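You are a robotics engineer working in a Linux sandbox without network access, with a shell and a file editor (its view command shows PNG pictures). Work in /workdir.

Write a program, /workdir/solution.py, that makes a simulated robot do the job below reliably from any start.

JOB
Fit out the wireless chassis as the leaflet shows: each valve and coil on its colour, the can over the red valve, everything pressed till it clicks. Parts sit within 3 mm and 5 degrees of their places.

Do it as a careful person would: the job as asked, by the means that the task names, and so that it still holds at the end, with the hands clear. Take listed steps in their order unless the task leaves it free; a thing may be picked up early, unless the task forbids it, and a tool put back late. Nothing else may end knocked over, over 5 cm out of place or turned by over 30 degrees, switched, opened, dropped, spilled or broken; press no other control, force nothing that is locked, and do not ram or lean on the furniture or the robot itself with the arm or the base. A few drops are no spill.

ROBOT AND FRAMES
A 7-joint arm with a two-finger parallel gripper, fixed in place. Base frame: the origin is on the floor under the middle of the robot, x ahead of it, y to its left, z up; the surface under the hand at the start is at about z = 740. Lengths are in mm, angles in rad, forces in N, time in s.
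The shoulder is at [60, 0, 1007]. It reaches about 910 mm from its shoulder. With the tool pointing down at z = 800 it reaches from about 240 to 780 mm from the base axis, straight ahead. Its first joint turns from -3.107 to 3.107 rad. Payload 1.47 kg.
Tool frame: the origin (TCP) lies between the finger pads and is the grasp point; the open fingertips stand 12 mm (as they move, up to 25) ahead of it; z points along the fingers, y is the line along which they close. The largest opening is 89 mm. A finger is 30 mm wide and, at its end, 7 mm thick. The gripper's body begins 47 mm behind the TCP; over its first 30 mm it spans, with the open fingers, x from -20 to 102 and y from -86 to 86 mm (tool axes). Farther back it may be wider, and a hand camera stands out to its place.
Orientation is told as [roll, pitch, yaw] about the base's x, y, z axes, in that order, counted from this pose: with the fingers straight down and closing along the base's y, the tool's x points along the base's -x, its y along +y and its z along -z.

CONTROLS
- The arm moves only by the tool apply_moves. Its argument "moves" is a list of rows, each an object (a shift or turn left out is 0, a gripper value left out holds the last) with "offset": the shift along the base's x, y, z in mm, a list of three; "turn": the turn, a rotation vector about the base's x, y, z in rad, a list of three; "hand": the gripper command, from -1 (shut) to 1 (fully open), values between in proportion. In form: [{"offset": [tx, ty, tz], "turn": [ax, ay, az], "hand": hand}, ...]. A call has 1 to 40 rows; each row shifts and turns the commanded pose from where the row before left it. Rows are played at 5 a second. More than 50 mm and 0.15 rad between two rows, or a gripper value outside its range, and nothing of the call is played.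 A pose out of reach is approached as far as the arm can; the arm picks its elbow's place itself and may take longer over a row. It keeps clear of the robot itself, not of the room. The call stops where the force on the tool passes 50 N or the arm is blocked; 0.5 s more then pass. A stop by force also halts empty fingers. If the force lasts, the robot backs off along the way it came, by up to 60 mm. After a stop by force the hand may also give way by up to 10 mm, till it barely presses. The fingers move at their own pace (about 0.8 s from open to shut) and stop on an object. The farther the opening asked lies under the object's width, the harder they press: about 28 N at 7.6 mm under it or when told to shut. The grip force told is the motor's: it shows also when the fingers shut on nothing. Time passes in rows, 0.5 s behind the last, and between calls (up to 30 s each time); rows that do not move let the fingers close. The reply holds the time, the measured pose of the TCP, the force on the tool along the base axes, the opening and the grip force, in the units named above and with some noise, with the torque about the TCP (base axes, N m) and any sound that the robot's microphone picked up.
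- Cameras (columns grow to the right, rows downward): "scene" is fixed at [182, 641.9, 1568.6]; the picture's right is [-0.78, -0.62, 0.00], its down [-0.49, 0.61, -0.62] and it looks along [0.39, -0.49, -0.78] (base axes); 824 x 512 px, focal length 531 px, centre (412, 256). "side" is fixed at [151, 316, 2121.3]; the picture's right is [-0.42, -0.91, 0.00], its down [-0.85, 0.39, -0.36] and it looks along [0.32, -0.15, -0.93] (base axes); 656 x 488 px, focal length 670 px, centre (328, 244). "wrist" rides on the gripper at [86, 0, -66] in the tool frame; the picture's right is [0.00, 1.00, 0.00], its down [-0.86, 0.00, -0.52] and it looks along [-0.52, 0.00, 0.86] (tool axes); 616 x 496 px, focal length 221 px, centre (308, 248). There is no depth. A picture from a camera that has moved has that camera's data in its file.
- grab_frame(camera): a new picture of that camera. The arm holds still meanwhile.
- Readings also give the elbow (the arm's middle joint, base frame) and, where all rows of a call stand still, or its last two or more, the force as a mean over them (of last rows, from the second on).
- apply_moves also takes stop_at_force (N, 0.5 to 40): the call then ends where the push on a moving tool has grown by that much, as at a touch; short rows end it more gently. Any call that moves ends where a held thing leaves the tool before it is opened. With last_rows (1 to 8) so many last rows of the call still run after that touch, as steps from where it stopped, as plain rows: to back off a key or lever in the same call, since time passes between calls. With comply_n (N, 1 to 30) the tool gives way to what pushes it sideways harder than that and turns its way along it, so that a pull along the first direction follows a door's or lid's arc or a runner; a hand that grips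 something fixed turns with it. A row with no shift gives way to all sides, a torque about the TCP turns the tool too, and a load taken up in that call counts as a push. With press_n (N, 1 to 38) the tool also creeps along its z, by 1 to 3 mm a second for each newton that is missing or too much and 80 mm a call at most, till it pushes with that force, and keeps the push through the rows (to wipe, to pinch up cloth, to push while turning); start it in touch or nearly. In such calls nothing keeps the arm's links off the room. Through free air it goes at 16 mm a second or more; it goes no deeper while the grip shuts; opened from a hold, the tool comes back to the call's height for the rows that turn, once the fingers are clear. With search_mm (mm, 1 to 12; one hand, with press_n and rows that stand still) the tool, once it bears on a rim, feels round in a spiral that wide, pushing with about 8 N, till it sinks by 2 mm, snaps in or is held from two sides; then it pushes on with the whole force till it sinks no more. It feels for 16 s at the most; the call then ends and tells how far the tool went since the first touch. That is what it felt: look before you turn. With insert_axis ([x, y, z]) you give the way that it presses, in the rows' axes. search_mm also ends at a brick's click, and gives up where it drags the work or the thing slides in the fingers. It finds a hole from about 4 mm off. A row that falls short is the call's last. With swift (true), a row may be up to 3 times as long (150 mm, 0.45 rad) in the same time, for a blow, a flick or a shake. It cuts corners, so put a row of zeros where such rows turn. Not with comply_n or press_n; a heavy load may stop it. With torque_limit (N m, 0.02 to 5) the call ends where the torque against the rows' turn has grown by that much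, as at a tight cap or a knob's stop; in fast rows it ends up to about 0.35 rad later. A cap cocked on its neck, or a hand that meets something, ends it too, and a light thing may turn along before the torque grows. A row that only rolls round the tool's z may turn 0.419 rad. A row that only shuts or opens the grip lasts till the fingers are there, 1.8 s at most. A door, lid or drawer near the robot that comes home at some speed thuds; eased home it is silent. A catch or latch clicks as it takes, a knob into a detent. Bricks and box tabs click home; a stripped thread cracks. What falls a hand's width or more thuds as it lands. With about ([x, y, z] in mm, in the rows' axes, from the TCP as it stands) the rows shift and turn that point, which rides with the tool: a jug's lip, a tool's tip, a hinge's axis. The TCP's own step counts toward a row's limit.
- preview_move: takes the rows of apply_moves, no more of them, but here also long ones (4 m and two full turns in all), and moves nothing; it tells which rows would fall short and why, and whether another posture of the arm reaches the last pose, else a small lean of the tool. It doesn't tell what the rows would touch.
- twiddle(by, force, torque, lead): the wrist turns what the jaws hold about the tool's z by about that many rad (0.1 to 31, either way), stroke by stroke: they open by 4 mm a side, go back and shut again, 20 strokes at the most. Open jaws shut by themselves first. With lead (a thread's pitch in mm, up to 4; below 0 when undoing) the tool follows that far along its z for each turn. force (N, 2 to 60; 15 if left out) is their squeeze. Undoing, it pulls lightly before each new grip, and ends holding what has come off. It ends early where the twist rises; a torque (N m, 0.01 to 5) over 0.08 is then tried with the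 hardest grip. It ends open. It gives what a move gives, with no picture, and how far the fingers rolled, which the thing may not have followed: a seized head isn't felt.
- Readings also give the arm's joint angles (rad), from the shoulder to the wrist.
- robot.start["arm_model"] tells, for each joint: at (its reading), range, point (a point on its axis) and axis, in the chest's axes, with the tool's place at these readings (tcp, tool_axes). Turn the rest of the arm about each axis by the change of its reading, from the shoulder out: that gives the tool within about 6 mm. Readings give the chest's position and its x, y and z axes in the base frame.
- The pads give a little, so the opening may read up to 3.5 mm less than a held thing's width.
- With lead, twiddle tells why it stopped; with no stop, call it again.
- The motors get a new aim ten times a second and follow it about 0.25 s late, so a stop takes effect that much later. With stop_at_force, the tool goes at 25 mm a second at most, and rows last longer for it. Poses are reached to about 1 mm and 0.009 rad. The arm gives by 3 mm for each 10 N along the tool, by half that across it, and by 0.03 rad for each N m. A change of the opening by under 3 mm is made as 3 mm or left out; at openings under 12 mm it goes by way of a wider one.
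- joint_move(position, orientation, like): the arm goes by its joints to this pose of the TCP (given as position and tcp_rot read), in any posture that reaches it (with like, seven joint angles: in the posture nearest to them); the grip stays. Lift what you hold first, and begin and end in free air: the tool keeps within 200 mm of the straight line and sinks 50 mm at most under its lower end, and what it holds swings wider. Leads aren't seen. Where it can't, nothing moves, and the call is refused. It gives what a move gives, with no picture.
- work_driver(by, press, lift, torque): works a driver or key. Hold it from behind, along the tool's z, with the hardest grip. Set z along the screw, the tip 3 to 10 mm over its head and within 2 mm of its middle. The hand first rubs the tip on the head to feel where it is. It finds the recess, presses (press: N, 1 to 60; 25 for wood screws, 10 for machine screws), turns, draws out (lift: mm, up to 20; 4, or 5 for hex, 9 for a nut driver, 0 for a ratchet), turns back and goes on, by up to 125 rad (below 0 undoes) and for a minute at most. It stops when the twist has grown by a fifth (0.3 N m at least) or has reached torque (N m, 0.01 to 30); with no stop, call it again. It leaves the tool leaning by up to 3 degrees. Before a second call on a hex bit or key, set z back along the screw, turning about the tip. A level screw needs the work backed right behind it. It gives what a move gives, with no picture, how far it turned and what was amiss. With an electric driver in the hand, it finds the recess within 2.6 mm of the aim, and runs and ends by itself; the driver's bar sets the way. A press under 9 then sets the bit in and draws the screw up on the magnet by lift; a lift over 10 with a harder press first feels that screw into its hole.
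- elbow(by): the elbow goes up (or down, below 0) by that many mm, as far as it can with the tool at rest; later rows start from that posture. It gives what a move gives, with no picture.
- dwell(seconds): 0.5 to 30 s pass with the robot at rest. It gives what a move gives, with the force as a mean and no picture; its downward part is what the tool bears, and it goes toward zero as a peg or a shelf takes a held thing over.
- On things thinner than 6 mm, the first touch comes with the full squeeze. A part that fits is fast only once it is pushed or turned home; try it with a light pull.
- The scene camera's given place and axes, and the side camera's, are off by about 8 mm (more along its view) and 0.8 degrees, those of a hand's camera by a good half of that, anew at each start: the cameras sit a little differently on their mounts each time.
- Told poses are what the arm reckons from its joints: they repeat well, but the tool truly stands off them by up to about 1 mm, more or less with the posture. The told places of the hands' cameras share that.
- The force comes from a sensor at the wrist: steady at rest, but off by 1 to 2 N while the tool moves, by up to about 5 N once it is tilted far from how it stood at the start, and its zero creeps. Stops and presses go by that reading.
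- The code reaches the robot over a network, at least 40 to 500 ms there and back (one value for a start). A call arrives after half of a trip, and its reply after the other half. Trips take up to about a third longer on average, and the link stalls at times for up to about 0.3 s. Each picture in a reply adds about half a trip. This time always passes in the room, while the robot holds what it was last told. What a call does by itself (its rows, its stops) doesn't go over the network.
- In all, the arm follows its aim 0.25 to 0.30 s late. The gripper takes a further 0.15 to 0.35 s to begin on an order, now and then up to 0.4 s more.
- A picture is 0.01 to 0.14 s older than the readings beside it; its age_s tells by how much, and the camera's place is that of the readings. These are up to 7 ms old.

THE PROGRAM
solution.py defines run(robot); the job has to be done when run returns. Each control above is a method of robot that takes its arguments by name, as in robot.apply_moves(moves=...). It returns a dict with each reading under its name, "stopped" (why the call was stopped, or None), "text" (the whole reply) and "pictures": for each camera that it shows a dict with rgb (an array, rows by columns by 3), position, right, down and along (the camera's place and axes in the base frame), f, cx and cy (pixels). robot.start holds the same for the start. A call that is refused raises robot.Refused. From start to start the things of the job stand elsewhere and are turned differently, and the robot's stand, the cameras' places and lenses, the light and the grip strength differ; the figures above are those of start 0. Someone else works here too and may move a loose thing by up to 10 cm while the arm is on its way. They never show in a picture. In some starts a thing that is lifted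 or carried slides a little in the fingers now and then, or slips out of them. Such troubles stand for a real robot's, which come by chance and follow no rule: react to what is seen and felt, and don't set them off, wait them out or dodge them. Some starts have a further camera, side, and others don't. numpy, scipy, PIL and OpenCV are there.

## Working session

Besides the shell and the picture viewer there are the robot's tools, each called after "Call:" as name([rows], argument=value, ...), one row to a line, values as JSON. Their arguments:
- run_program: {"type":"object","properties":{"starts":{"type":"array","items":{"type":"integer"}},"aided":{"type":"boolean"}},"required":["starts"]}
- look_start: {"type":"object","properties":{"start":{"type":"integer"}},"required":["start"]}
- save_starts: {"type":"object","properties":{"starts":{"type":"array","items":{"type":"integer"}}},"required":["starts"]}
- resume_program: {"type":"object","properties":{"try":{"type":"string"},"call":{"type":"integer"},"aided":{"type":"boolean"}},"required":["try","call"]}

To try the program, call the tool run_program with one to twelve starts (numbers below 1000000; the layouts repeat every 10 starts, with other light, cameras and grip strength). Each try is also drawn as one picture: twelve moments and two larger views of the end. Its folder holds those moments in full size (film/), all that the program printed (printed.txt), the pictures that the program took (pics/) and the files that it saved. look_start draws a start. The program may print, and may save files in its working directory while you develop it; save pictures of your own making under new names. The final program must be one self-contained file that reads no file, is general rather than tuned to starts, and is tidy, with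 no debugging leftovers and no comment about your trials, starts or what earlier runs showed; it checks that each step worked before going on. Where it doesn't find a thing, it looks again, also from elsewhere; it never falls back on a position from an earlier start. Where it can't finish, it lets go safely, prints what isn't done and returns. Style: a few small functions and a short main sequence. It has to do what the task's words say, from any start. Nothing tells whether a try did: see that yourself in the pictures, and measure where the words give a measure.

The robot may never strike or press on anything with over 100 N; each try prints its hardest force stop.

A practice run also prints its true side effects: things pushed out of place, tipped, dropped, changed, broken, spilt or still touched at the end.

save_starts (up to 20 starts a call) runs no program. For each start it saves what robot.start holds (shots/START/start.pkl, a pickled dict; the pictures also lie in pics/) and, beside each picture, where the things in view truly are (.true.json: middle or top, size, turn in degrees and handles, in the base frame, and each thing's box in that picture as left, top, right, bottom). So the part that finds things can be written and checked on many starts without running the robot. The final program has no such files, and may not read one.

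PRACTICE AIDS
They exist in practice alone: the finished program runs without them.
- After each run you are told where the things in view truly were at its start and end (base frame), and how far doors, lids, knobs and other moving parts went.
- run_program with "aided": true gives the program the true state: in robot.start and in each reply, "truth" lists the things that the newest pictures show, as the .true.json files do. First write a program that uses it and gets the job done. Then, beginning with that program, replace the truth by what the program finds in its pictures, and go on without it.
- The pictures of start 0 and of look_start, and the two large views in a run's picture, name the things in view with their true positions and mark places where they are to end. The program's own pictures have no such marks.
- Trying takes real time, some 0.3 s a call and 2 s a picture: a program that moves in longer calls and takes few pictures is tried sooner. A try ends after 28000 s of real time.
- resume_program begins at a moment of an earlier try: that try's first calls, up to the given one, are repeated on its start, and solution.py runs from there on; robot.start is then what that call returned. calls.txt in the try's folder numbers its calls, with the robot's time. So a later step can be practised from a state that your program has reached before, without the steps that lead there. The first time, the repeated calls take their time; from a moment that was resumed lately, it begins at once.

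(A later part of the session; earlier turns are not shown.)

Call:
run_program(starts=[0,3,6,9,2,7], aided=true)

```text
start 0: the program ran to its end; ended at 989 s after 519 calls; force stops 0; side effects: none; picture: runs/010_start0/film.png
truly, at the start (base frame, mm): wireless chassis middle [563.0, 57.0, 792.0], turned -90.0 degrees; red radio valve middle [593.0, -338.0, 789.0], turned -167.0 degrees; gold radio valve middle [426.0, -161.0, 755.0], turned -56.0 degrees; grey radio valve middle [761.0, -49.0, 755.0], turned -85.0 degrees; large glass valve middle [733.0, -139.0, 759.0], turned -31.0 degrees; slim glass valve middle [602.0, -247.0, 759.0], turned 52.0 degrees; green tuning coil middle [705.0, 298.0, 755.0], turned 78.0 degrees; orange tuning coil middle [664.0, 506.0, 755.0], turned -7.0 degrees; small control knob middle [462.0, 511.0, 750.0], turned -66.0 degrees; large control knob middle [747.0, 44.0, 750.0], turned -159.0 degrees; small control knob middle [420.0, 131.0, 750.0], turned 121.0 degrees; screening can middle [596.0, 436.0, 762.0], turned -11.0 degrees; valve rack middle [533.0, -299.0, 748.0], turned -63.0 degrees
truly, at the end (base frame, mm): wireless chassis middle [562.0, 57.0, 792.0], turned -90.0 degrees; red radio valve middle [566.0, 175.0, 825.0], turned -117.0 degrees; gold radio valve middle [624.0, 107.0, 825.0], turned -27.0 degrees; grey radio valve middle [560.0, 103.0, 825.0], turned 100.0 degrees; large glass valve middle [558.0, 27.0, 831.0], turned -116.0 degrees; slim glass valve middle [555.0, -51.0, 828.0], turned 58.0 degrees; green tuning coil middle [628.0, 175.0, 811.0], turned 82.0 degrees; orange tuning coil middle [624.0, 37.0, 806.0], turned -156.0 degrees; small control knob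 middle [499.0, -43.0, 796.0], turned -167.0 degrees; large control knob middle [498.0, 57.0, 796.0], turned -94.0 degrees; small control knob middle [498.0, 157.0, 796.0], turned 90.0 degrees; screening can middle [566.0, 175.0, 824.0], turned 11.0 degrees; wireless leaflet middle [938.0, 11.0, 873.0], turned -96.0 degrees
there is no way to take hold of the slim valve
not done: []

start 3: the program ran to its end; ended at 1297 s after 668 calls; force stops 1, the hardest at 50 N; side effects: none; picture: runs/010_start3/film.png
truly, at the start (base frame, mm): wireless chassis middle [542.0, 16.0, 792.0], turned 100.0 degrees; red radio valve middle [528.0, -490.0, 755.0], turned 71.0 degrees; gold radio valve middle [515.0, -187.0, 755.0], turned -122.0 degrees; grey radio valve middle [477.0, -406.0, 765.0], turned -155.0 degrees; large glass valve middle [713.0, -243.0, 759.0], turned 43.0 degrees; slim glass valve middle [403.0, -322.0, 754.0], turned -92.0 degrees; green tuning coil middle [727.0, -44.0, 755.0], turned -19.0 degrees; orange tuning coil middle [518.0, 445.0, 755.0], turned -76.0 degrees; small control knob middle [719.0, 37.0, 750.0], turned -58.0 degrees; large control knob middle [739.0, 124.0, 750.0], turned -160.0 degrees; small control knob middle [513.0, 219.0, 750.0], turned -121.0 degrees; screening can middle [803.0, 332.0, 762.0], turned 150.0 degrees; valve rack middle [507.0, -330.0, 748.0], turned -94.0 degrees
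truly, at the end (base frame, mm): wireless chassis middle [542.0, 16.0, 792.0], turned 100.0 degrees; red radio valve middle [557.0, -101.0, 825.0], turned -177.0 degrees; gold radio valve middle [489.0, -44.0, 825.0], turned -121.0 degrees; grey radio valve middle [551.0, -29.0, 825.0], turned 172.0 degrees; large glass valve middle [541.0, 46.0, 831.0], turned -161.0 degrees; slim glass valve middle [531.0, 124.0, 828.0], turned -12.0 degrees; green tuning coil middle [496.0, -111.0, 811.0], turned -74.0 degrees; orange tuning coil middle [477.0, 25.0, 806.0], turned -153.0 degrees; small control knob middle [622.0, -72.0, 796.0], turned -38.0 degrees; large control knob middle [391.0, 331.0, 750.0], turned 131.0 degrees; small control knob middle [588.0, 125.0, 796.0], turned -131.0 degrees; screening can middle [557.0, -101.0, 824.0], turned 136.0 degrees; valve rack middle [507.0, -330.0, 748.0], turned -94.0 degrees; wireless leaflet middle [913.0, -110.0, 873.0], turned -80.0 degrees
the large knob slipped out of the fingers
there is no way to take hold of the large knob
there is no way to take hold of the large knob
there is no way to take hold of the large knob
there is no way to take hold of the large knob
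there is no way to take hold of the large knob
the large valve has moved
the large valve has moved
the large valve has moved
the large valve has moved
not done: ['large knob']

start 6: the program ran to its end; ended at 1275 s after 657 calls; force stops 0; side effects: none; picture: runs/010_start6/film.png
truly, at the start (base frame, mm): wireless chassis middle [480.0, 62.0, 792.0], turned 17.0 degrees; red radio valve middle [558.0, -172.0, 766.0], turned -172.0 degrees; gold radio valve middle [599.0, -381.0, 755.0], turned -176.0 degrees; grey radio valve middle [652.0, -400.0, 755.0], turned 50.0 degrees; large glass valve middle [433.0, -182.0, 759.0], turned -75.0 degrees; slim glass valve middle [717.0, -97.0, 754.0], turned 165.0 degrees; green tuning coil middle [418.0, 272.0, 755.0], turned 83.0 degrees; orange tuning coil middle [527.0, 293.0, 755.0], turned 30.0 degrees; small control knob middle [425.0, 353.0, 750.0], turned -95.0 degrees; large control knob middle [739.0, 60.0, 750.0], turned 14.0 degrees; small control knob middle [660.0, 439.0, 750.0], turned 13.0 degrees; screening can middle [615.0, 572.0, 762.0], turned -143.0 degrees
truly, at the end (base frame, mm): wireless chassis middle [479.0, 62.0, 792.0], turned 17.0 degrees; red radio valve middle [366.0, 31.0, 825.0], turned 137.0 degrees; gold radio valve middle [413.0, 106.0, 825.0], turned -160.0 degrees; grey radio valve middle [436.0, 46.0, 825.0], turned 143.0 degrees; large glass valve middle [331.0, -349.0, 785.0], turned 1.0 degrees; slim glass valve middle [585.0, 86.0, 828.0], turned -102.0 degrees; green tuning coil middle [347.0, 90.0, 811.0], turned 60.0 degrees; orange tuning coil middle [480.0, 127.0, 806.0], turned -55.0 degrees; small control knob middle [594.0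, 30.0, 796.0], turned -148.0 degrees; large control knob middle [498.0, 0.0, 796.0], turned 75.0 degrees; small control knob middle [403.0, -29.0, 796.0], turned -33.0 degrees; screening can middle [366.0, 31.0, 824.0], turned -64.0 degrees; valve rack middle [535.0, -208.0, 748.0], turned -104.0 degrees
the fingers did not close on the other small knob as they should
the green coil slipped out of the fingers
the large valve has moved
the large valve has moved
the large valve has moved
the large valve has moved
the large valve has moved
the large valve has moved
the large valve has moved
not done: ['large valve']

start 9: the program ran to its end; ended at 1291 s after 694 calls; force stops 0; side effects: none; picture: runs/010_start9/film.png
truly, at the start (base frame, mm): wireless chassis middle [465.0, 36.0, 792.0], turned -52.0 degrees; red radio valve middle [730.0, -315.0, 755.0], turned -54.0 degrees; gold radio valve middle [740.0, -242.0, 755.0], turned -21.0 degrees; grey radio valve middle [445.0, -400.0, 755.0], turned -85.0 degrees; large glass valve middle [438.0, -238.0, 759.0], turned -115.0 degrees; slim glass valve middle [704.0, 71.0, 754.0], turned -68.0 degrees; green tuning coil middle [565.0, 315.0, 755.0], turned -58.0 degrees; orange tuning coil middle [610.0, 446.0, 755.0], turned 84.0 degrees; small control knob middle [393.0, 367.0, 750.0], turned 136.0 degrees; large control knob middle [663.0, 253.0, 750.0], turned 7.0 degrees; small control knob middle [658.0, 545.0, 750.0], turned 173.0 degrees; screening can middle [471.0, 463.0, 762.0], turned 1.0 degrees; valve rack middle [533.0, -271.0, 748.0], turned -104.0 degrees
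truly, at the end (base frame, mm): wireless chassis middle [464.0, 34.0, 792.0], turned -51.0 degrees; red radio valve middle [393.0, 128.0, 825.0], turned 40.0 degrees; gold radio valve middle [481.0, 112.0, 825.0], turned -1.0 degrees; grey radio valve middle [433.0, 68.0, 825.0], turned 44.0 degrees; large glass valve middle [358.0, -243.0, 785.0], turned -98.0 degrees; slim glass valve middle [525.0, -55.0, 828.0], turned 44.0 degrees; green tuning coil middle [441.0, 167.0, 811.0], turned -90.0 degrees; orange tuning coil middle [525.0, 57.0, 806.0], turned 147.0 degrees; small control knob middle [351.0, 72.0, 796.0], turned 67.0 degrees; large control knob middle [414.0, -6.0, 796.0], turned -40.0 degrees; small control knob middle [477.0, -84.0, 796.0], turned 50.0 degrees; screening can middle [393.0, 128.0, 824.0], turned 152.0 degrees
the fingers did not close on the red valve as they should
the large valve has moved
the large valve has moved
the large valve has moved
the large valve has moved
the large valve has moved
the large valve has moved
the large valve has moved
not done: ['large valve']

start 2: the program ran to its end; ended at 1146 s after 652 calls; force stops 0; side effects: none; picture: runs/010_start2/film.png
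truly, at the start (base frame, mm): wireless chassis middle [525.0, 118.0, 792.0], turned 3.0 degrees; red radio valve middle [623.0, -64.0, 755.0], turned -128.0 degrees; gold radio valve middle [497.0, -54.0, 755.0], turned -60.0 degrees; grey radio valve middle [599.0, -385.0, 755.0], turned -101.0 degrees; large glass valve middle [504.0, -148.0, 759.0], turned -75.0 degrees; slim glass valve middle [706.0, -383.0, 754.0], turned -79.0 degrees; green tuning coil middle [523.0, 426.0, 755.0], turned -11.0 degrees; orange tuning coil middle [794.0, 431.0, 755.0], turned -172.0 degrees; small control knob middle [776.0, 273.0, 750.0], turned -83.0 degrees; large control knob middle [574.0, 313.0, 750.0], turned 136.0 degrees; small control knob middle [691.0, 345.0, 750.0], turned -101.0 degrees; screening can middle [374.0, 304.0, 762.0], turned 88.0 degrees; valve rack middle [612.0, -250.0, 748.0], turned -90.0 degrees
truly, at the end (base frame, mm): wireless chassis middle [525.0, 118.0, 792.0], turned 3.0 degrees; red radio valve middle [407.0, 116.0, 825.0], turned -121.0 degrees; gold radio valve middle [472.0, 177.0, 825.0], turned -60.0 degrees; grey radio valve middle [479.0, 113.0, 825.0], turned 141.0 degrees; large glass valve middle [449.0, -132.0, 785.0], turned -98.0 degrees; slim glass valve middle [633.0, 115.0, 828.0], turned -113.0 degrees; green tuning coil middle [404.0, 178.0, 811.0], turned 179.0 degrees; orange tuning coil middle [542.0, 181.0, 806.0], turned -147.0 degrees; small control knob middle [628.0, 58.0, 796.0], turned 149.0 degrees; large control knob middle [528.0, 54.0, 796.0], turned 93.0 degrees; small control knob middle [428.0, 49.0, 796.0], turned 128.0 degrees; screening can middle [407.0, 116.0, 824.0], turned -100.0 degrees
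the fingers did not close on the large knob as they should
the can has moved
the large valve has moved
the large valve has moved
the large valve has moved
the large valve has moved
the large valve has moved
the large valve has moved
the large valve has moved
not done: ['large valve']

start 7: the program crashed; ended at 784 s after 376 calls; force stops 0; side effects: none; picture: runs/010_start7/film.png
truly, at the start (base frame, mm): wireless chassis middle [499.0, -14.0, 792.0], turned -3.0 degrees; red radio valve middle [474.0, -340.0, 755.0], turned 118.0 degrees; gold radio valve middle [709.0, -403.0, 755.0], turned -57.0 degrees; grey radio valve middle [750.0, -114.0, 755.0], turned -147.0 degrees; large glass valve middle [741.0, -279.0, 759.0], turned -84.0 degrees; slim glass valve middle [648.0, -162.0, 754.0], turned 180.0 degrees; green tuning coil middle [627.0, 421.0, 755.0], turned -165.0 degrees; orange tuning coil middle [785.0, 386.0, 755.0], turned 148.0 degrees; small control knob middle [390.0, 274.0, 750.0], turned -86.0 degrees; large control knob middle [620.0, 305.0, 750.0], turned -104.0 degrees; small control knob middle [484.0, 314.0, 750.0], turned -67.0 degrees; screening can middle [383.0, 193.0, 762.0], turned -73.0 degrees; valve rack middle [609.0, -291.0, 748.0], turned -101.0 degrees
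truly, at the end (base frame, mm): wireless chassis middle [499.0, -14.0, 792.0], turned -3.0 degrees; red radio valve middle [474.0, -340.0, 755.0], turned 118.0 degrees; gold radio valve middle [330.0, -451.0, 779.0], turned -112.0 degrees; grey radio valve middle [453.0, -14.0, 825.0], turned 81.0 degrees; large glass valve middle [741.0, -279.0, 759.0], turned -84.0 degrees; slim glass valve middle [648.0, -162.0, 754.0], turned 180.0 degrees; green tuning coil middle [384.0, 58.0, 811.0], turned -180.0 degrees; orange tuning coil middle [522.0, 47.0, 806.0], turned 80.0 degrees; small control knob middle [595.0, -83.0, 796.0], turned -94.0 degrees; large control knob middle [495.0, -78.0, 796.0], turned -165.0 degrees; small control knob middle [395.0, -73.0, 796.0], turned -160.0 degrees; screening can middle [411.0, 206.0, 761.0], turned 66.0 degrees; valve rack middle [609.0, -291.0, 748.0], turned -101.0 degrees
the can has moved
the can has moved
the arm found no way there
Traceback (most recent call last):
  File "solution.py", line 1433, in run
    advance(cell, part.name)
    ~~~~~~~^^^^^^^^^^^^^^^^^
  File "solution.py", line 1392, in advance
    part = locate(cell, name)
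  File "solution.py", line 1026, in locate
    shifts = [refind(cell, views, other) for other in moved_parts(cell, views) if other != name]
                                                      ~~~~~~~~~~~^^^^^^^^^^^^^
  File "solution.py", line 999, in moved_parts
    near = [part for part in loose if min(np.linalg.norm(part.p - view.told[0]) for view in views) < 400]
                                      ~~~^^^^^^^^^^^^^^^^^^^^^^^^^^^^^^^^^^^^^^^^^^^^^^^^^^^^^^^^^
ValueError: min() iterable argument is empty
```

```bash
cd /workdir && ls src dev && wc -l src/*.py && cat dev/build.py dev/sub.py dev/lg.py dev/rv.py
```

```text
dev:
a1.py
a2.py
base0.py
build.py
cal0.py
data
kin0.py
lg.py
log.txt
mont.py
paints.json
rect.py
rv.py
sol.py
sub.py
t1.py
t2.py
t3.py
t4.py
t5.py
t6.py
t7.py
t8.py
util.py
v
x7.npy

src:
a1_head.py
a2_paint.py
a3_dbg.py
b_shapes.py
c_models.py
d_vision.py
e_find.py
f_arm.py
g_cell.py
h_look.py
i_plan.py
j_act.py
   45 src/a1_head.py
   38 src/a2_paint.py
   15 src/a3_dbg.py
   99 src/b_shapes.py
   80 src/c_models.py
  252 src/d_vision.py
   80 src/e_find.py
   92 src/f_arm.py
  165 src/g_cell.py
  148 src/h_look.py
  183 src/i_plan.py
  227 src/j_act.py
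 1424 total
import glob,json,sys,os
os.chdir('/workdir')
def source():
    s=''.join(open(f).read() for f in sorted(glob.glob('src/*.py')))
    P=json.load(open('dev/paints.json'))
    rows=['    "%s": ((%.2f, %.3f, %.3f), (%.2f, %.3f, %.3f), (%.2f, %.2f, %.2f)),'%(k,*v[0],*v[1],*v[2]) for k,v in P.items()]
    return s.replace('@@PAINTS@@','\n'.join(rows))
if __name__=='__main__':
    s=source(); open('dev/sol.py','w').write(s)
    if len(sys.argv)>1:
        open('solution.py','w').write(s+''.join(open(f).read() for f in sys.argv[1:] if f!='-'))
def sub(f,*pairs):
    s=open('/workdir/src/'+f).read()
    for a,b in pairs:
        assert a in s,(f,a)
        s=s.replace(a,b)
    open('/workdir/src/'+f,'w').write(s)
def cut(f,a,b,new):
    s=open('/workdir/src/'+f).read(); i=s.index(a); j=s.index(b,i+1) if b else len(s)
    open('/workdir/src/'+f,'w').write(s[:i]+new+s[j:])
import sys,re,glob
for d in sorted(glob.glob(f'/workdir/runs/{sys.argv[1]}_start*'),key=lambda d:int(d.split('start')[1])):
    cur=''; out=[]; last=''; full=len(sys.argv)>2
    for l in open(d+'/log.txt'):
        t=re.sub(' +',' ',l[5:].strip())
        if t.startswith('pressed'): cur+=' T'+last+' P'+t.split(']')[0][8:]+']'+('r' if 'rim' in t else '')
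        elif t.startswith('touched'): last=t.split(']')[0].split()[-1]
        elif t.startswith('off'): cur+=' off'+t.split(']')[0].split()[-1]+('!' if 'snap' in t else '')
        elif t.startswith('eased'): cur+=' e'
        elif t.startswith('top'): cur+=' '+t.split('[')[0].strip()+('!' if 'snap' in t else '')
        elif t.startswith('SEATED'):
            if full or cur.count(' T')>1 or 'hard' in cur: out.append(l[:5]+t[7:].replace(' snap','')+cur)
            cur=''
        elif t.startswith(('SETBACK','END','slip at','refused','posture','route','first')):
            x=(t+(cur if t.startswith('SETBACK') else ''))[:150]
            if not out or out[-1][5:]!=x: out.append(l[:5]+x)
            if t.startswith('SETBACK'): cur=''
        elif t.startswith('slid'):
            v=[float(x) for x in re.findall(r'-?\d+\.?\d*',t)]
            if max(map(abs,v[:3]))>2.5 or abs(v[3])>4: out.append(l[:5]+t)
    print('==',d.split('/')[-1]); print('\n'.join(out[:40]))
import sys,glob,json,pickle,time; sys.path.insert(0,'/workdir/dev')
from util import *
from base0 import pose_of
from sol import *
from PIL import Image
ALL={t.name:t for t in (*PARTS,CHASSIS,RACK,LEAFLET_ROOM,SPEAKER)}
def states(run):
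    f=open(f'/workdir/runs/{run}/states.pkl','rb'); out=[]
    while True:
        try: out.append(pickle.load(f))
        except EOFError: return out
def pic(run,k):
    f=sorted(glob.glob(f'/workdir/runs/{run}/pics/*_wrist.png'),key=lambda s:int(s.split('/')[-1].split('_')[0]))[k]
    j=json.load(open(f[:-4]+'.json')); j={a:(np.array(b) if isinstance(b,list) else b) for a,b in j.items()}; j['rgb']=np.array(Image.open(f).convert('RGB')); j['file']=f; return j
_c={}
def camera(run,st):
    if run not in _c:
        s=pickle.load(open('/workdir/shots/%d/start.pkl'%(int(run.split('start')[1])%20),'rb')); cam=Camera(s['pictures']['wrist'],*pose_of(s)); cam.likelihood=likelihoods(st['colour']); cam.bench=st['bench']
        if 'mount' in st: cam.p,cam.R=st['mount']
        _c[run]=cam
    _c[run].error=st['error']; return _c[run]
def scene(run,st):
    cam=camera(run,st); V=[View(pic(run,k),cam,o) for k,o in st['views']]
    n,p,R=st['part']; return V,[ALL[a].at(b,c) for a,b,c in st['things'] if a!=n],ALL[n].at(p,R)
def overlay(view,things,at=None,half=110,s=3,lines=True):
    view.expect(things); im=cv2.resize(view.rgb[...,::-1].clip(0,255).astype(np.uint8),None,fx=s,fy=s,interpolation=cv2.INTER_CUBIC)
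    t=cv2.resize(view.paint.astype(np.uint8),None,fx=s,fy=s,interpolation=cv2.INTER_NEAREST)
    if lines: im[(t!=np.roll(t,1,0))|(t!=np.roll(t,1,1))]=(255,255,0)
    if at is not None:
        u,v=(view.project(at)[0].clip(half,view.size-half)*s).astype(int); im=im[v-half*s:v+half*s,u-half*s:u+half*s]
    return im
```

```bash
cd /workdir && cat src/a1_head.py src/a2_paint.py src/a3_dbg.py src/b_shapes.py src/c_models.py
```

```text
"""Fits out the wireless chassis in the leaflet's order: knobs, coils, valves, can.

The hand camera is calibrated on the chassis, and all things are found by matching
shape models to its pictures. A part that lies, or is too far out, is first stood up
on a clear spot; then it is taken from above, measured in the hand and pressed home.
Lengths are in mm, angles in rad, forces in N.
"""
import copy
import itertools

import cv2
import numpy as np
from scipy.optimize import least_squares
from scipy.spatial.transform import Rotation

PI = np.pi
TABLE_Z = 740.0
X, Y, Z = np.eye(3)
TOOL_DOWN = np.diag([-1.0, 1.0, -1.0])


def turn(vector):
    return Rotation.from_rotvec(vector).as_matrix()


def about(axis, angles):
    return turn(np.multiply.outer(angles, axis))


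def unit(v):
    return v / np.linalg.norm(v, axis=-1, keepdims=True).clip(1e-9)


def grid(*values):
    return np.stack(np.meshgrid(*values, indexing="ij"), -1).reshape(-1, len(values))


def rotate(R, v):
    return (R @ np.asarray(v, float)[..., None])[..., 0]


def frame_along(axis):
    side = unit(np.cross(axis, X if abs(axis[0]) < 0.8 else Y))
    return np.column_stack([side, np.cross(axis, side), axis])


# ---------------------------------------------------------------- colours

# Mean, spread and correlations of (log brightness, redness, blueness), with the bench's green as white.
PAINTS = {
@@PAINTS@@
}
PAINT = {name: k for k, name in enumerate([*PAINTS, "mirror", "hidden"])}
HIDDEN = PAINT["hidden"]


def hue(rgb):
    total = rgb.sum(-1) + 0.15
    return np.stack([np.log(total / 3), (rgb[..., 0] - rgb[..., 1]) / total,
                     (rgb[..., 2] - rgb[..., 1]) / total], -1)


def likelihoods(bench):
    """Log likelihood of every paint for every colour code, given the bench's colour."""
    hues = hue(grid(*[np.arange(2, 256, 4.0)] * 3) / bench)
    table = np.zeros((HIDDEN + 1, len(hues)), np.float32)
    for k, (mean, spread, (a, b, c)) in enumerate(PAINTS.values()):
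        root = np.linalg.cholesky(np.outer(spread, spread) * [[1, a, b], [a, 1, c], [b, c, 1]])
        far = (np.linalg.solve(root, (hues - mean).T) ** 2).sum(0)
        table[k] = np.maximum(-np.log(root.diagonal()).sum() - 4 * np.log1p(far / 5), 1.0)
    table[PAINT["mirror"]] = np.maximum(table[PAINT["tin"]], table[PAINT["bench"]] - 0.2)
    return table


def colour_code(rgb):
    return (rgb.clip(0, 255).astype(np.int32) >> 2) @ np.array([4096, 64, 1], np.int32)


def bench_colour(views):
    rgb = np.concatenate([cv2.blur(view.rgb, (5, 5))[:260:4, ::4].reshape(-1, 3) for view in views]) + 1.0
    green = (2 * rgb[:, 1] - rgb[:, 0] - rgb[:, 2]) / rgb.sum(1)
    return np.median(rgb[np.abs(green - np.percentile(green, 70)) < 0.04], 0)

import time as _time  #dbg
_T0 = _time.time()  #dbg
KNOWN_KEYS = {"mean force", "stopped", "text", "time_s", "position", "tcp_rot", "wrist_force", "moment", "grip_width", "finger_force", "joint angles", "elbow", "chest position", "chest axes", "truth", "pictures", "arm_model", "joints allow a turn about the tool's z of"}  #dbg
np.set_printoptions(suppress=True, linewidth=200)  #dbg
def note(*a): print("%4.0f" % (_time.time() - _T0), *a, file=open("log.txt", "a"), flush=True)  #dbg
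import pickle as _pickle  #dbg
def dump(cell, tag, views, part):  #dbg
    _pickle.dump(dict(tag=tag, views=[(v.index, v.opening) for v in views], error=cell.camera.error.copy(), bench=cell.camera.bench, colour=cell.colour, mount=(cell.camera.p, cell.camera.R), things=[(t.name, t.p, t.R) for t in cell.things()], part=(part.name, part.p, part.R), truth=cell.truth), open("states.pkl", "ab"))  #dbg
_ALIAS = {'large control knob':'large knob','small control knob':'small knob','orange tuning coil':'orange coil','green tuning coil':'green coil','grey radio valve':'grey valve','gold radio valve':'gold valve','red radio valve':'red valve','slim glass valve':'slim valve','large glass valve':'large valve','screening can':'can'}  #dbg
def true_of(cell, name, p):  #dbg
    ts = [t for t in cell.truth or [] if _ALIAS.get(t["name"]) == name.replace("other ", "")]  #dbg
    return min(ts, key=lambda t: np.linalg.norm(p - t["centre"])) if ts else None  #dbg
def report(cell, tag, part):  #dbg
    t = true_of(cell, part.name, part.p)  #dbg
    note(" ", tag, part.name, part.p.round(1), "tilt %.0f az %.0f" % (np.degrees(np.arccos(part.R[2, 2].clip(-1, 1))), np.degrees(np.arctan2(part.R[1, 2], part.R[0, 2]))), "q %.1f px %d edges %.2f" % (getattr(part, "total", 0) / max(getattr(part, "pixels", 0), 1), getattr(part, "pixels", 0), getattr(part, "agreed", 0) / max(getattr(part, "sought", 1), 1)), "| err %s tilt %s" % ((part.p - t["centre"]).round(1), t["tilt"]) if t else "")  #dbg

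# ---------------------------------------------------------------- shapes

class Lathe:
    """A body of revolution about z; each (z, radius, paint) ends one band of its outline."""

    def __init__(self, outline, at=(0, 0, 0)):
        self.at = np.array(at, float)
        self.bands = [(a[0], a[1], b[0], b[1], PAINT[b[2]]) for a, b in zip(outline, outline[1:])]
        z, r = np.array([o[:2] for o in outline], float).T
        self.middle = self.at + Z * (z.min() + z.max()) / 2
        self.half = np.array([r.max(), r.max(), np.ptp(z) / 2])

    def hit(self, eye, rays):
        """Yields the rays' depth (inf where they miss) and the paint, for each band."""
        o = eye - self.at
        aa, ab, dz = (rays[..., :2] ** 2).sum(-1), rays[..., :2] @ o[:2], rays[..., 2]
        bb = o[:2] @ o[:2]
        for z0, r0, z1, r1, paint in self.bands:
            if z0 == z1:
                t = (z0 - o[2]) / dz
                rr = aa * t * t + 2 * ab * t + bb
                yield np.where((rr - r0 * r0) * (rr - r1 * r1) <= 0, t, np.inf), paint
                continue
            slope = (r1 - r0) / (z1 - z0)
            r = r0 + slope * (o[2] - z0)
            a, b = aa - (slope * dz) ** 2, ab - r * slope * dz
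            root = np.sqrt(b * b - a * (bb - r * r))
            for t in ((-b - root) / a, (-b + root) / a):
                z = o[2] + t * dz
                yield np.where((z - z0) * (z - z1) <= 0, t, np.inf), paint

    def skin(self, step):
        """Yields points on the surface as (point, normal, area, paint)."""
        for z0, r0, z1, r1, paint in self.bands:
            length = np.hypot(z1 - z0, r1 - r0)
            rings = max(1, round(length / step))
            for k in range(rings):
                z, r = np.array([z0, r0]) + (k + 0.5) / rings * np.array([z1 - z0, r1 - r0])
                n = max(3, round(2 * PI * r / step))
                for out in about(Z, (np.arange(n) + k / 2) * 2 * PI / n) @ X:
                    normal = (out * (z1 - z0) + Z * (r0 - r1)) / length
                    yield self.at + r * out + z * Z, normal, 2 * PI * r * length / rings / n, paint


class Block:
    """A box between two corners."""

    def __init__(self, low, high, paint):
        self.middle, self.half = np.add(low, high) / 2, np.abs(np.subtract(high, low)) / 2
        self.paint = PAINT[paint]

    def hit(self, eye, rays):
        a, b = (self.middle - self.half - eye) / rays, (self.middle + self.half - eye) / rays
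        near, far = np.minimum(a, b).max(-1), np.maximum(a, b).min(-1)
        yield np.where(near <= far, near, np.inf), self.paint

    def skin(self, step):
        for axis, sign in itertools.product(range(3), (-1, 1)):
            counts = np.maximum(1, np.round(2 * self.half / step)).astype(int)
            spans = [(np.arange(n) + 0.5) * 2 / n - 1 for n in counts]
            spans[axis] = [sign]
            points = grid(*spans)
            area = 4 * self.half.prod() / self.half[axis] / len(points)
            for point in points:
                yield self.middle + point * self.half, sign * np.eye(3)[axis], area, self.paint


class Thing:
    """Solids in a frame with origin p and axes R. A part's origin is its middle, z runs to its top."""

    def __init__(self, name, solids, step=9.0):
        self.name, self.solids = name, solids
        self.p, self.R = None, np.eye(3)
        self.skin = [np.array(c) for c in zip(*(s for solid in solids for s in solid.skin(step)))]

    def at(self, p, R):
        placed = copy.copy(self)
        placed.p, placed.R = np.array(p, float), R
        return placed

    def world(self, points):
        return np.asarray(points, float) @ self.R.T + self.p

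    def local(self, points):
        return (points - self.p) @ self.R

    def distance(self, points):
        """Signed distance from the solids' bounding boxes and cylinders."""
        points, nearest = self.local(points), np.inf
        for solid in self.solids:
            d = np.abs(points - solid.middle)
            if isinstance(solid, Lathe):
                d = np.stack([np.hypot(d[..., 0], d[..., 1]), d[..., 2]], -1) - solid.half[1:]
            else:
                d = d - solid.half
            nearest = np.minimum(nearest, np.linalg.norm(d.clip(0), axis=-1) + d.max(-1).clip(None, 0))
        return nearest


class Part(Thing):
    """A loose part; waist is the stretch (from, to, diameter) that the fingers may hold."""

    def __init__(self, name, outline, waist, paint):
        self.length = max(o[0] for o in outline)
        self.radius = max(o[1] for o in outline)
        self.waist, self.paint = waist, PAINT[paint]
        body = Lathe(outline, -Z * self.length / 2)
        super().__init__(name, [body], min(9.0, self.length / 3))
        self.outline = np.array([o[:2] for o in outline], float) - [self.length / 2, 0]


def knob(name, r, paint):
    return Part(name, [(0, 0), (0, 3.5, "black"), (0, r, paint), (19, r, paint), (20, r - 0.8, paint),
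                       (20, 0, paint)], (0, 20, 2 * r), paint)


def coil(length, paint):
    return Part(paint + " coil", [(0, 0), (0, 5.7, "black"), (0, 14.6, "brown"), (7, 14.8, "brown"), (7.5, 15.4, paint),
                                  (length - 5, 15.4, paint), (length - 4.5, 14.8, paint), (length, 14.4, "brown"),
                                  (length, 11, "brown"), (length, 0, paint)], (0, length, 30), paint)


def metal_valve(paint):
    return Part(paint + " valve", [(0, 0), (0, 13, "black"), (16.5, 13, "black"), (22, 15.2, paint), (49, 15.2, paint),
                                   (58, 11.3, paint), (66, 10.7, paint), (69.5, 4.2, paint), (78, 4.2, "brass"),
                                   (78, 0, "brass")], (22, 49, 30), paint)


def glass_valve(name, base, bulb, waist):
    return Part(name, [(0, 0), (0, 13, base), (17, 13, base)] + [(z, r, "glass") for z, r in bulb],
                waist, "glass")


PARTS = [
    knob("large knob", 18.3, "cream"), knob("small knob", 13.4, "brown"), knob("other small knob", 13.4, "brown"),
    coil(40, "orange"), coil(50, "green"),
    metal_valve("grey"), metal_valve("gold"), metal_valve("red"),
    glass_valve("slim valve", "blue", [(21, 14.1), (72, 14.1), (80, 10.3), (84, 0)], (22, 70, 28)),
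    glass_valve("large valve", "cream", [(30, 15.6), (48, 20.3), (58, 20.3), (70, 15), (82, 13.8), (88, 9), (90, 0)],
                (46, 60, 41)),
    Part("can", [(60, 0), (0, 21, "inside"), (0, 22, "tin"), (70, 22, "mirror"), (74, 18, "tin"), (74, 13.3, "tin"),
                 (74, 0, "inside")], (0, 68, 44), "tin"),
]
DECK = 45.0
SEATS = {
    "large knob": (0, -64), "small knob": (-101, -64), "other small knob": (101, -64),
    "orange coil": (20.1, 62.9), "green coil": (-118.9, 66.9),
    "grey valve": (-46.5, -1.5), "gold valve": (-50.4, 63), "red valve": (-119, 4.5),
    "slim valve": (108.7, -7.6), "large valve": (30.1, -3.5),
}
SEAT_PAINTS = {"grey valve": "slate", "gold valve": "gold", "red valve": "red", "slim valve": "blue",
               "large valve": "cream", "orange coil": "orange", "green coil": "green"}


def fitting(name):
    """The shaft, peg or socket on the chassis that takes this part."""
    paint = SEAT_PAINTS.get(name)
    if "knob" in name:
        outlines = [(0, 7), (1.7, 7, "brass"), (1.7, 2.8, "brass")], [(1.7, 2.8), (14, 2.8, "tin"), (14, 0, "tin")]
    elif "coil" in name:
        outlines = [(0, 19.1), (0.8, 19.1, paint), (0.8, 5.4, paint)], [(0.8, 5.4), (18.4, 5.4, "brass"), (18.4, 0, "brass")]
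    else:
        outlines = ([(0, 23.4), (0.8, 23.4, paint), (0.8, 18.3, paint)],
                    [(0.8, 18.3), (10.5, 18.3, "brown"), (10.5, 13.9, "brown"), (1.2, 13.9, "brown"), (1.2, 0, paint)])
    return [Lathe(outline, (*SEATS[name], DECK)) for outline in outlines]


CHASSIS = Thing("chassis", [Block((-155, -95, 0), (155, 95, DECK), "steel"),
                            Block((72, 50, DECK), (140, 76, 104), "black"),
                            Block((84, 36, DECK + 12), (128, 90, 92), "gold")]
                + [solid for name in SEATS for solid in fitting(name)], 20.0)
RACK = Thing("rack", [Block((-90, -62, 0), (90, 62, 10), "wood")], 16.0)
LEAFLET = Thing("leaflet", [Block((-210, -96 + 12 * k, 33 * k), (210, 96, 33 * k + 33), "paper")
                            for k in range(8)], 40.0)
LEAFLET_ROOM = Thing("leaflet", [Block((-222, -86 + 12 * k, 33 * k), (222, 140, 33 * k + 33), "hidden")
                                 for k in range(8)], 400.0)
SPEAKER = Thing("loudspeaker", [Block((-120, -65, 0), (120, 65, 240), "teak")], 30.0)
```

```bash
cd /workdir && cat src/d_vision.py src/e_find.py
```

```text
# ---------------------------------------------------------------- vision

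def hand_solids(opening):
    """Fingers, links and body of the gripper, in the tool frame."""
    tip, w = finger_tip(opening), opening / 2
    solids = [Block((-24, -90, -120), (24, 90, -44), "black")]
    for s in (-1, 1):
        solids += [Block((-16, s * w, tip - 40), (16, s * (w + 9), tip + 1), "black"),
                   Block((-17, s * (w - 1), -50), (17, s * (w + 44), tip - 34), "black")]
    return solids


def finger_tip(opening):
    """How far the fingertips stand ahead of the TCP."""
    return np.sqrt(55 ** 2 - (opening / 2 - 9) ** 2) - 30


class Camera:
    """The hand camera: its told place in the tool frame, its true offset from that, its colours."""

    def __init__(self, picture, p, R):
        self.p, self.R = R.T @ (picture["position"] - p), R.T @ told_axes(picture)
        self.error = np.zeros(6)
        self.likelihood = self.bench = None


def told_axes(picture):
    return Rotation.from_matrix(np.column_stack([picture[k] for k in ("right", "down", "along")])).as_matrix()


class View:
    """One picture of the hand camera, and what the known things should look like in it."""

    def __init__(self, picture, camera, opening):
        self.camera, self.f, self.centre = camera, picture["f"], np.array([picture["cx"], picture["cy"]]) - 0.5
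        self.told = np.array(picture["position"], float), told_axes(picture)
        self.rgb = cv2.GaussianBlur(picture["rgb"].astype(np.float32), (0, 0), 0.7)
        self.code = colour_code(self.rgb)
        self.size = np.array(self.code.shape[::-1])
        self.hand = Thing("hand", hand_solids(opening), 500.0)
        self.hand.R = self.told[1] @ camera.R.T
        self.hand.p = self.told[0] - self.hand.R @ camera.p

    def pose(self, error=None):
        error = self.camera.error if error is None else error
        return self.told[0] + self.told[1] @ error[:3], self.told[1] @ turn(error[3:])

    def project(self, points, error=None):
        eye, axes = self.pose(error)
        local = (points - eye) @ axes
        depth = local[..., 2].clip(5)
        return local[..., :2] / depth[..., None] * self.f + self.centre, depth

    def rays(self, pixels):
        flat = (pixels - self.centre) / self.f
        return flat @ self.pose()[1].T[:2] + self.pose()[1][:, 2]

    def clear(self):
        """Starts the expected picture with the bare bench and the hand."""
        eye = self.pose()[0]
        self.ray = self.rays(grid(*map(np.arange, self.size)).reshape(*self.size, 2).swapaxes(0, 1)).astype(np.float32)
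        self.depth = (TABLE_Z - eye[2]) / self.ray[..., 2].clip(None, -1e-3)
        ground = eye[:2] + self.depth[..., None] * self.ray[..., :2]
        on_bench = ((ground > self.camera.bench[0]) & (ground < self.camera.bench[1])).all(-1)
        self.paint = np.where(on_bench, PAINT["bench"], HIDDEN).astype(np.int8)
        self.owned = np.zeros(self.paint.shape, bool)
        self.draw(self.hand)
        self.paint[self.owned] = HIDDEN
        return self

    def draw(self, thing):
        """Adds a thing to the expected picture; owned then marks its pixels."""
        self.owned = np.zeros(self.paint.shape, bool)
        eye = thing.local(self.pose()[0])
        for solid in thing.solids:
            corners = self.project(thing.world(solid.middle + grid(*[(-1, 1)] * 3) * solid.half))[0]
            (u0, v0), (u1, v1) = np.array([corners.min(0) - 1, corners.max(0) + 2]).clip(0, self.size).astype(int)
            box = np.s_[v0:v1, u0:u1]
            with np.errstate(all="ignore"):
                for depth, paint in solid.hit(eye, self.ray[box] @ thing.R):
                    nearer = (depth > 0) & (depth < self.depth[box])
                    self.depth[box][nearer], self.paint[box][nearer] = depth[nearer], paint
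                    self.owned[box] |= nearer
        return self

    def expect(self, things):
        self.clear()
        for thing in things:
            self.draw(thing)
        return self

    def showing(self, thing):
        other = copy.copy(self)
        other.depth, other.paint = self.depth.copy(), self.paint.copy()
        return other.draw(thing)

    def gain(self, paint, v, u):
        """How much better these paints explain these pixels than the expected picture does."""
        table, code, expected = self.camera.likelihood, self.code[v, u], self.paint[v, u]
        return (table[paint, code] - table[expected, code]) * (expected != HIDDEN)


def bench_bounds(views):
    """The corners of the bench's top, as far as the pictures show it."""
    xs, ys = np.arange(0, 1300, 10.0), np.arange(-1000, 1000, 10.0)
    green = np.zeros(len(xs) * len(ys), bool)
    for view in views:
        u, v = view.project(grid(xs, ys, [TABLE_Z]))[0].round().astype(int).T
        inside = (u >= 0) & (u < view.size[0]) & (v >= 0) & (v < view.size[1] / 2 + 30)
        green[inside] |= view.camera.likelihood[:, view.code[v[inside], u[inside]]].argmax(0) == PAINT["bench"]
    green = cv2.morphologyEx(green.reshape(len(xs), -1).astype(np.uint8), cv2.MORPH_OPEN, np.ones((7, 7)))
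    xs, ys = xs[green.sum(1) > 20], ys[green.sum(0) > 20]
    return np.array([[xs.min() + 10, ys.min() + 10], [xs.max() - 10, ys.max() - 10]])


def evidence(views, skin, p, R):
    """The gain, weighted by area, for each of many poses of a surface."""
    points, normals, areas, paints = skin
    points, normals = p[:, None] + points @ R.swapaxes(1, 2), normals @ R.swapaxes(1, 2)
    total = np.zeros(len(p))
    for view in views:
        pixel, depth = view.project(points)
        inside = ((pixel > 0) & (pixel < view.size - 1)).all(-1)
        if inside.any():
            u, v = np.moveaxis(np.where(inside[..., None], pixel + 0.5, 0).astype(int), -1, 0)
            facing = np.einsum("ijk,ijk->ij", normals, view.pose()[0] - points).clip(0) / (depth + 1)
            seen = inside & (depth < view.depth[v, u] + 8)
            total += (areas * facing.clip(0, 1) * seen * view.gain(paints, v, u)).sum(1)
    return total


def likely_places(views, places, paint, radius, count):
    """Those of the places where a level patch of this paint explains the pictures best."""
    points = np.vstack([np.zeros(3), about(Z, np.arange(6) * PI / 3) @ X * radius])
    patch = points, np.tile(Z, (7, 1)), np.ones(7), np.full(7, paint)
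    score = evidence(views, patch, places, np.eye(3)[None])
    return places[np.argsort(-score)[:count]]


def climb(views, thing, shift, swing, rounds=7):
    """Improves a pose by random steps that shrink; returns the thing and its evidence."""
    rng = np.random.default_rng(0)
    for k in range(rounds):
        steps = rng.normal(size=(60, 6)) * np.r_[shift, swing] * 0.75 ** k * rng.random((60, 1))
        steps[0] = 0
        p, R = thing.p + steps[:, :3], turn(steps[:, 3:]) @ thing.R
        score = evidence(views, thing.skin, p, R)
        thing = thing.at(p[score.argmax()], R[score.argmax()])
    return thing, score.max()


def edges(view, thing, reach):
    """Pairs the thing's expected edges with the picture's: model points, normals, found pixels, number sought."""
    shown = view.showing(thing)
    tag = shown.paint + 32 * shown.owned.astype(np.int8)
    pairs = []
    for step in ((0, 1), (1, 0)):
        first = np.argwhere((tag != np.roll(tag, np.negative(step), (0, 1)))[8:-8, 8:-8]) + 8
        pairs.append(np.stack([first, first + step], 1))
    pairs = np.concatenate(pairs)
    a, b = tuple(pairs[:, 0].T), tuple(pairs[:, 1].T)
    swap = np.where(shown.owned[a] & shown.owned[b], shown.depth[a] > shown.depth[b], shown.owned[b])
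    pairs[swap] = pairs[swap, ::-1]
    a, b = tuple(pairs[:, 0].T), tuple(pairs[:, 1].T)
    keep = (shown.owned[a] & (shown.paint[b] != HIDDEN) & (shown.paint[a] != shown.paint[b])
            & (shown.depth[a] < shown.depth[b] + 6))
    pairs = pairs[keep][::1 + keep.sum() // 900]
    if not len(pairs):
        return np.zeros((0, 3)), np.zeros((0, 2)), np.zeros((0, 2)), 0
    a, b = tuple(pairs[:, 0].T), tuple(pairs[:, 1].T)
    pixel = pairs.mean(1)[:, ::-1]

    around = grid(*[np.arange(-3, 4)] * 2)
    around = around[np.hypot(*around.T) < 3.3]
    near = [tag[tuple(np.moveaxis(pairs[:, k, None] + around, -1, 0))] for k in (0, 1)]
    normal = unit(sum((n == tag[b][:, None]) * 1.0 - (n == tag[a][:, None]) for n in near) @ around)[:, ::-1]
    wide = [tag[tuple(np.round(pixel + s * normal).astype(int).T[::-1])] == tag[side] for s, side in ((-1.8, a), (1.8, b))]

    offsets = np.arange(-reach - 2, reach + 2.1, 0.5)
    line = (pixel[:, None] + offsets[:, None] * normal[:, None]).astype(np.float32)
    rgb = cv2.remap(view.rgb, line[..., 0], line[..., 1], cv2.INTER_LINEAR, borderMode=cv2.BORDER_REPLICATE)
    code, table = colour_code(rgb), view.camera.likelihood
    inner = 1 / (1 + np.exp(table[shown.paint[b][:, None], code] - table[shown.paint[a][:, None], code]))
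    slope = np.linalg.norm(rgb[:, 2:] - rgb[:, :-2], axis=-1)
    before, here, after = slope[:, 2:-4], slope[:, 3:-3], slope[:, 4:-2]
    agree = inner[:, :-8] * (1 - inner[:, 8:])
    score = (here >= before) * (here > after) * np.sqrt(here) * agree / (1 + (offsets[4:-4] / reach) ** 2)
    best = np.arange(len(score)), score.argmax(1)
    bend = (2 * here - before - after)[best].clip(1e-6)
    offset = offsets[4:-4][best[1]] + 0.25 * (after - before)[best] / bend
    good = wide[0] & wide[1] & (score[best] > 0.25)
    points = view.pose()[0] + view.rays(pixel) * shown.depth[a][:, None]
    return thing.local(points[good]), normal[good], (pixel + offset[:, None] * normal)[good], (wide[0] & wide[1]).sum()


def fit(views, thing, spread, reaches=(5, 3, 2), frame=np.eye(3), camera_spread=None):
    """Moves the thing, and optionally the camera, till expected and seen edges agree.

    spread holds how far the thing may plausibly be off, as shifts and turns along the frame's axes.
    """
    camera, start = views[0].camera, thing
    scale = np.r_[spread, np.zeros(6) if camera_spread is None else camera_spread]
    free, x, error = scale > 0, np.zeros(12), camera.error.copy()

    def state(values):
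        x[free] = values * scale[free]
        return start.at(start.p + frame @ x[:3], turn(frame @ x[3:6]) @ start.R), error + x[6:]

    def misfit(values, found):
        moved, shifted = state(values)
        return np.concatenate([((view.project(moved.world(points), shifted)[0] - pixel) * normal).sum(1)
                               for view, (points, normal, pixel, _) in zip(views, found)])

    values = np.zeros(free.sum())
    for reach in reaches:
        found = [edges(view, thing, reach) for view in views]
        for _ in range(4):
            r = misfit(values, found)
            J = np.column_stack([(misfit(values + 1e-3 * e, found) - r) / 1e-3 for e in np.eye(len(values))])
            weight = 0.25 / (1 + (r / (0.25 * reach)) ** 2)
            values = values - np.linalg.solve(J.T @ (J * weight[:, None]) + np.eye(len(values)),
                                              J.T @ (r * weight) + values)
        thing, camera.error = state(values)
        if camera_spread is not None:
            for view in views:
                view.clear()
    thing.agreed, thing.sought = int((np.abs(misfit(values, found)) < 0.8).sum()), sum(f[3] for f in found)
    return thing


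def quality(views, thing):
    """The summed gain and the number of the pixels that the thing covers."""
    total = count = 0
    for view in views:
        shown = view.showing(thing)
        v, u = np.nonzero(shown.owned & (view.paint != HIDDEN))
        total, count = total + view.gain(shown.paint[v, u], v, u).sum(), count + len(v)
    return total, count


def find_fixture(views, thing, area, yaws):
    """Finds a big thing that stands on the bench within this area."""
    (x0, y0), (x1, y1) = area
    block = thing.solids[0]
    places = grid(np.arange(x0, x1, 20.0), np.arange(y0, y1, 20.0), [TABLE_Z + min(2 * block.half[2], DECK)])
    places = likely_places(views, places, block.paint, 0.8 * block.half[1], 40) * [1, 1, 0] + Z * TABLE_Z
    p, R = np.repeat(places, len(yaws), 0), np.tile(about(Z, yaws), (len(places), 1, 1))
    best = np.argsort(-evidence(views, thing.skin, p, R))[:6]
    tries = [climb(views, thing.at(p[k], R[k]), (15, 15, 0), (0, 0, 0.12), 10) for k in best]
    return max(tries, key=lambda t: t[1])[0]


def floor_at(points, fixtures):
    """Height of what a part would rest on at these places."""
    height = np.full(len(points), TABLE_Z)
    for thing in fixtures:
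        block = thing.solids[0]
        over = (np.abs(thing.local(points) - block.middle)[:, :2] < block.half[:2]).all(1)
        if thing.name in ("chassis", "rack"):
            height[over] = thing.p[2] + 2 * block.half[2] + 4
    return height


def guesses(views, part, places, fixtures):
    """The best few poses of a part, standing or lying, at any of these places."""
    places = np.column_stack([places, np.zeros(len(places))])
    places[:, 2] = floor_at(places, fixtures) + part.radius
    places = likely_places(views, places, part.paint, 0.6 * part.radius, 70)
    lying = about(Z, np.arange(20) * PI / 10) @ about(Y, PI / 2)
    attitudes = np.concatenate([[np.eye(3), about(X, PI)], lying])
    p, R = np.repeat(places, len(attitudes), 0), np.tile(attitudes, (len(places), 1, 1))
    p[:, 2] += np.abs(R[:, 2, 2]) * (part.length / 2 - part.radius)
    score = evidence(views, part.skin, p, R)
    found = []
    for _ in range(4):
        k = score.argmax()
        found.append(climb(views, part.at(p[k], R[k]), (6, 6, 4), (0.15, 0.15, 0.15)))
        score[(np.linalg.norm(p - p[k], axis=1) < 25) & (R[:, :, 2] @ R[k, :, 2] > 0.6)] = -np.inf
    return sorted(found, key=lambda f: -f[1])


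def flipped(part):
    return part.at(part.p, part.R @ about(X, PI))


def rated(views, part):
    part.total, part.pixels = quality(views, part)
    return part


def settle(views, part):
    """Fits a roughly placed part to the pictures' edges; one that seems to stand is tried plumb as well."""
    part = rated(views, fit(views, part, (4, 4, 4, 0.1, 0.1, 0.1)))
    if abs(part.R[2, 2]) < 0.8:
        return part
    top = part.world(Z * np.sign(part.R[2, 2]) * part.length / 2)
    on_bench = abs(top[2] - part.length - TABLE_Z) < 6
    middle = [*top[:2], TABLE_Z + part.length / 2 if on_bench else top[2] - part.length / 2]
    plumb = part.at(middle, about(X, PI * (part.R[2, 2] < 0)))
    plumb = rated(views, fit(views, plumb, (4, 4, 0.1 if on_bench else 4, 0, 0, 0)))
    return plumb if plumb.total > (0.8 if on_bench else 0.97) * part.total else part


def find_part(views, part, places, fixtures):
    """The pose that explains the pictures best."""
    rough = guesses(views, part, places, fixtures)
    tries = [guess for guess, score in rough[:2] if score >= 0.7 * rough[0][1]] or [rough[0][0]]
    tries = [settle(views, guess) for guess in [part] + tries]
    best = max(tries, key=lambda t: t.total)
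    other = settle(views, flipped(best))
    note("     flip", part.name, "%.2f" % ((best.total - other.total) / max(best.pixels, 1)), best.agreed, other.agreed)  #dbg
    return max(best, other, key=lambda t: t.total)


def find_all(views, parts, places, fixtures):
    """Places the parts one by one, the most evident first, so that no two claim the same pixels."""
    found, rough = {}, {part.name: guesses(views, part, places, fixtures)[0] for part in parts}
    while rough:
        guess, score = rough.pop(max(rough, key=lambda name: rough[name][1]))
        if evidence(views, guess.skin, guess.p[None], guess.R[None])[0] < score - 0.1 * abs(score):
            rough[guess.name] = guesses(views, guess, places, fixtures)[0]
            continue
        found[guess.name] = find_part(views, guess, around(guess.p, 20), fixtures)
        for view in views:
            view.draw(found[guess.name])
    return found


def around(p, reach, step=6.0):
    return grid(*[np.arange(-reach, reach + 1, step)] * 2) + p[:2]
```

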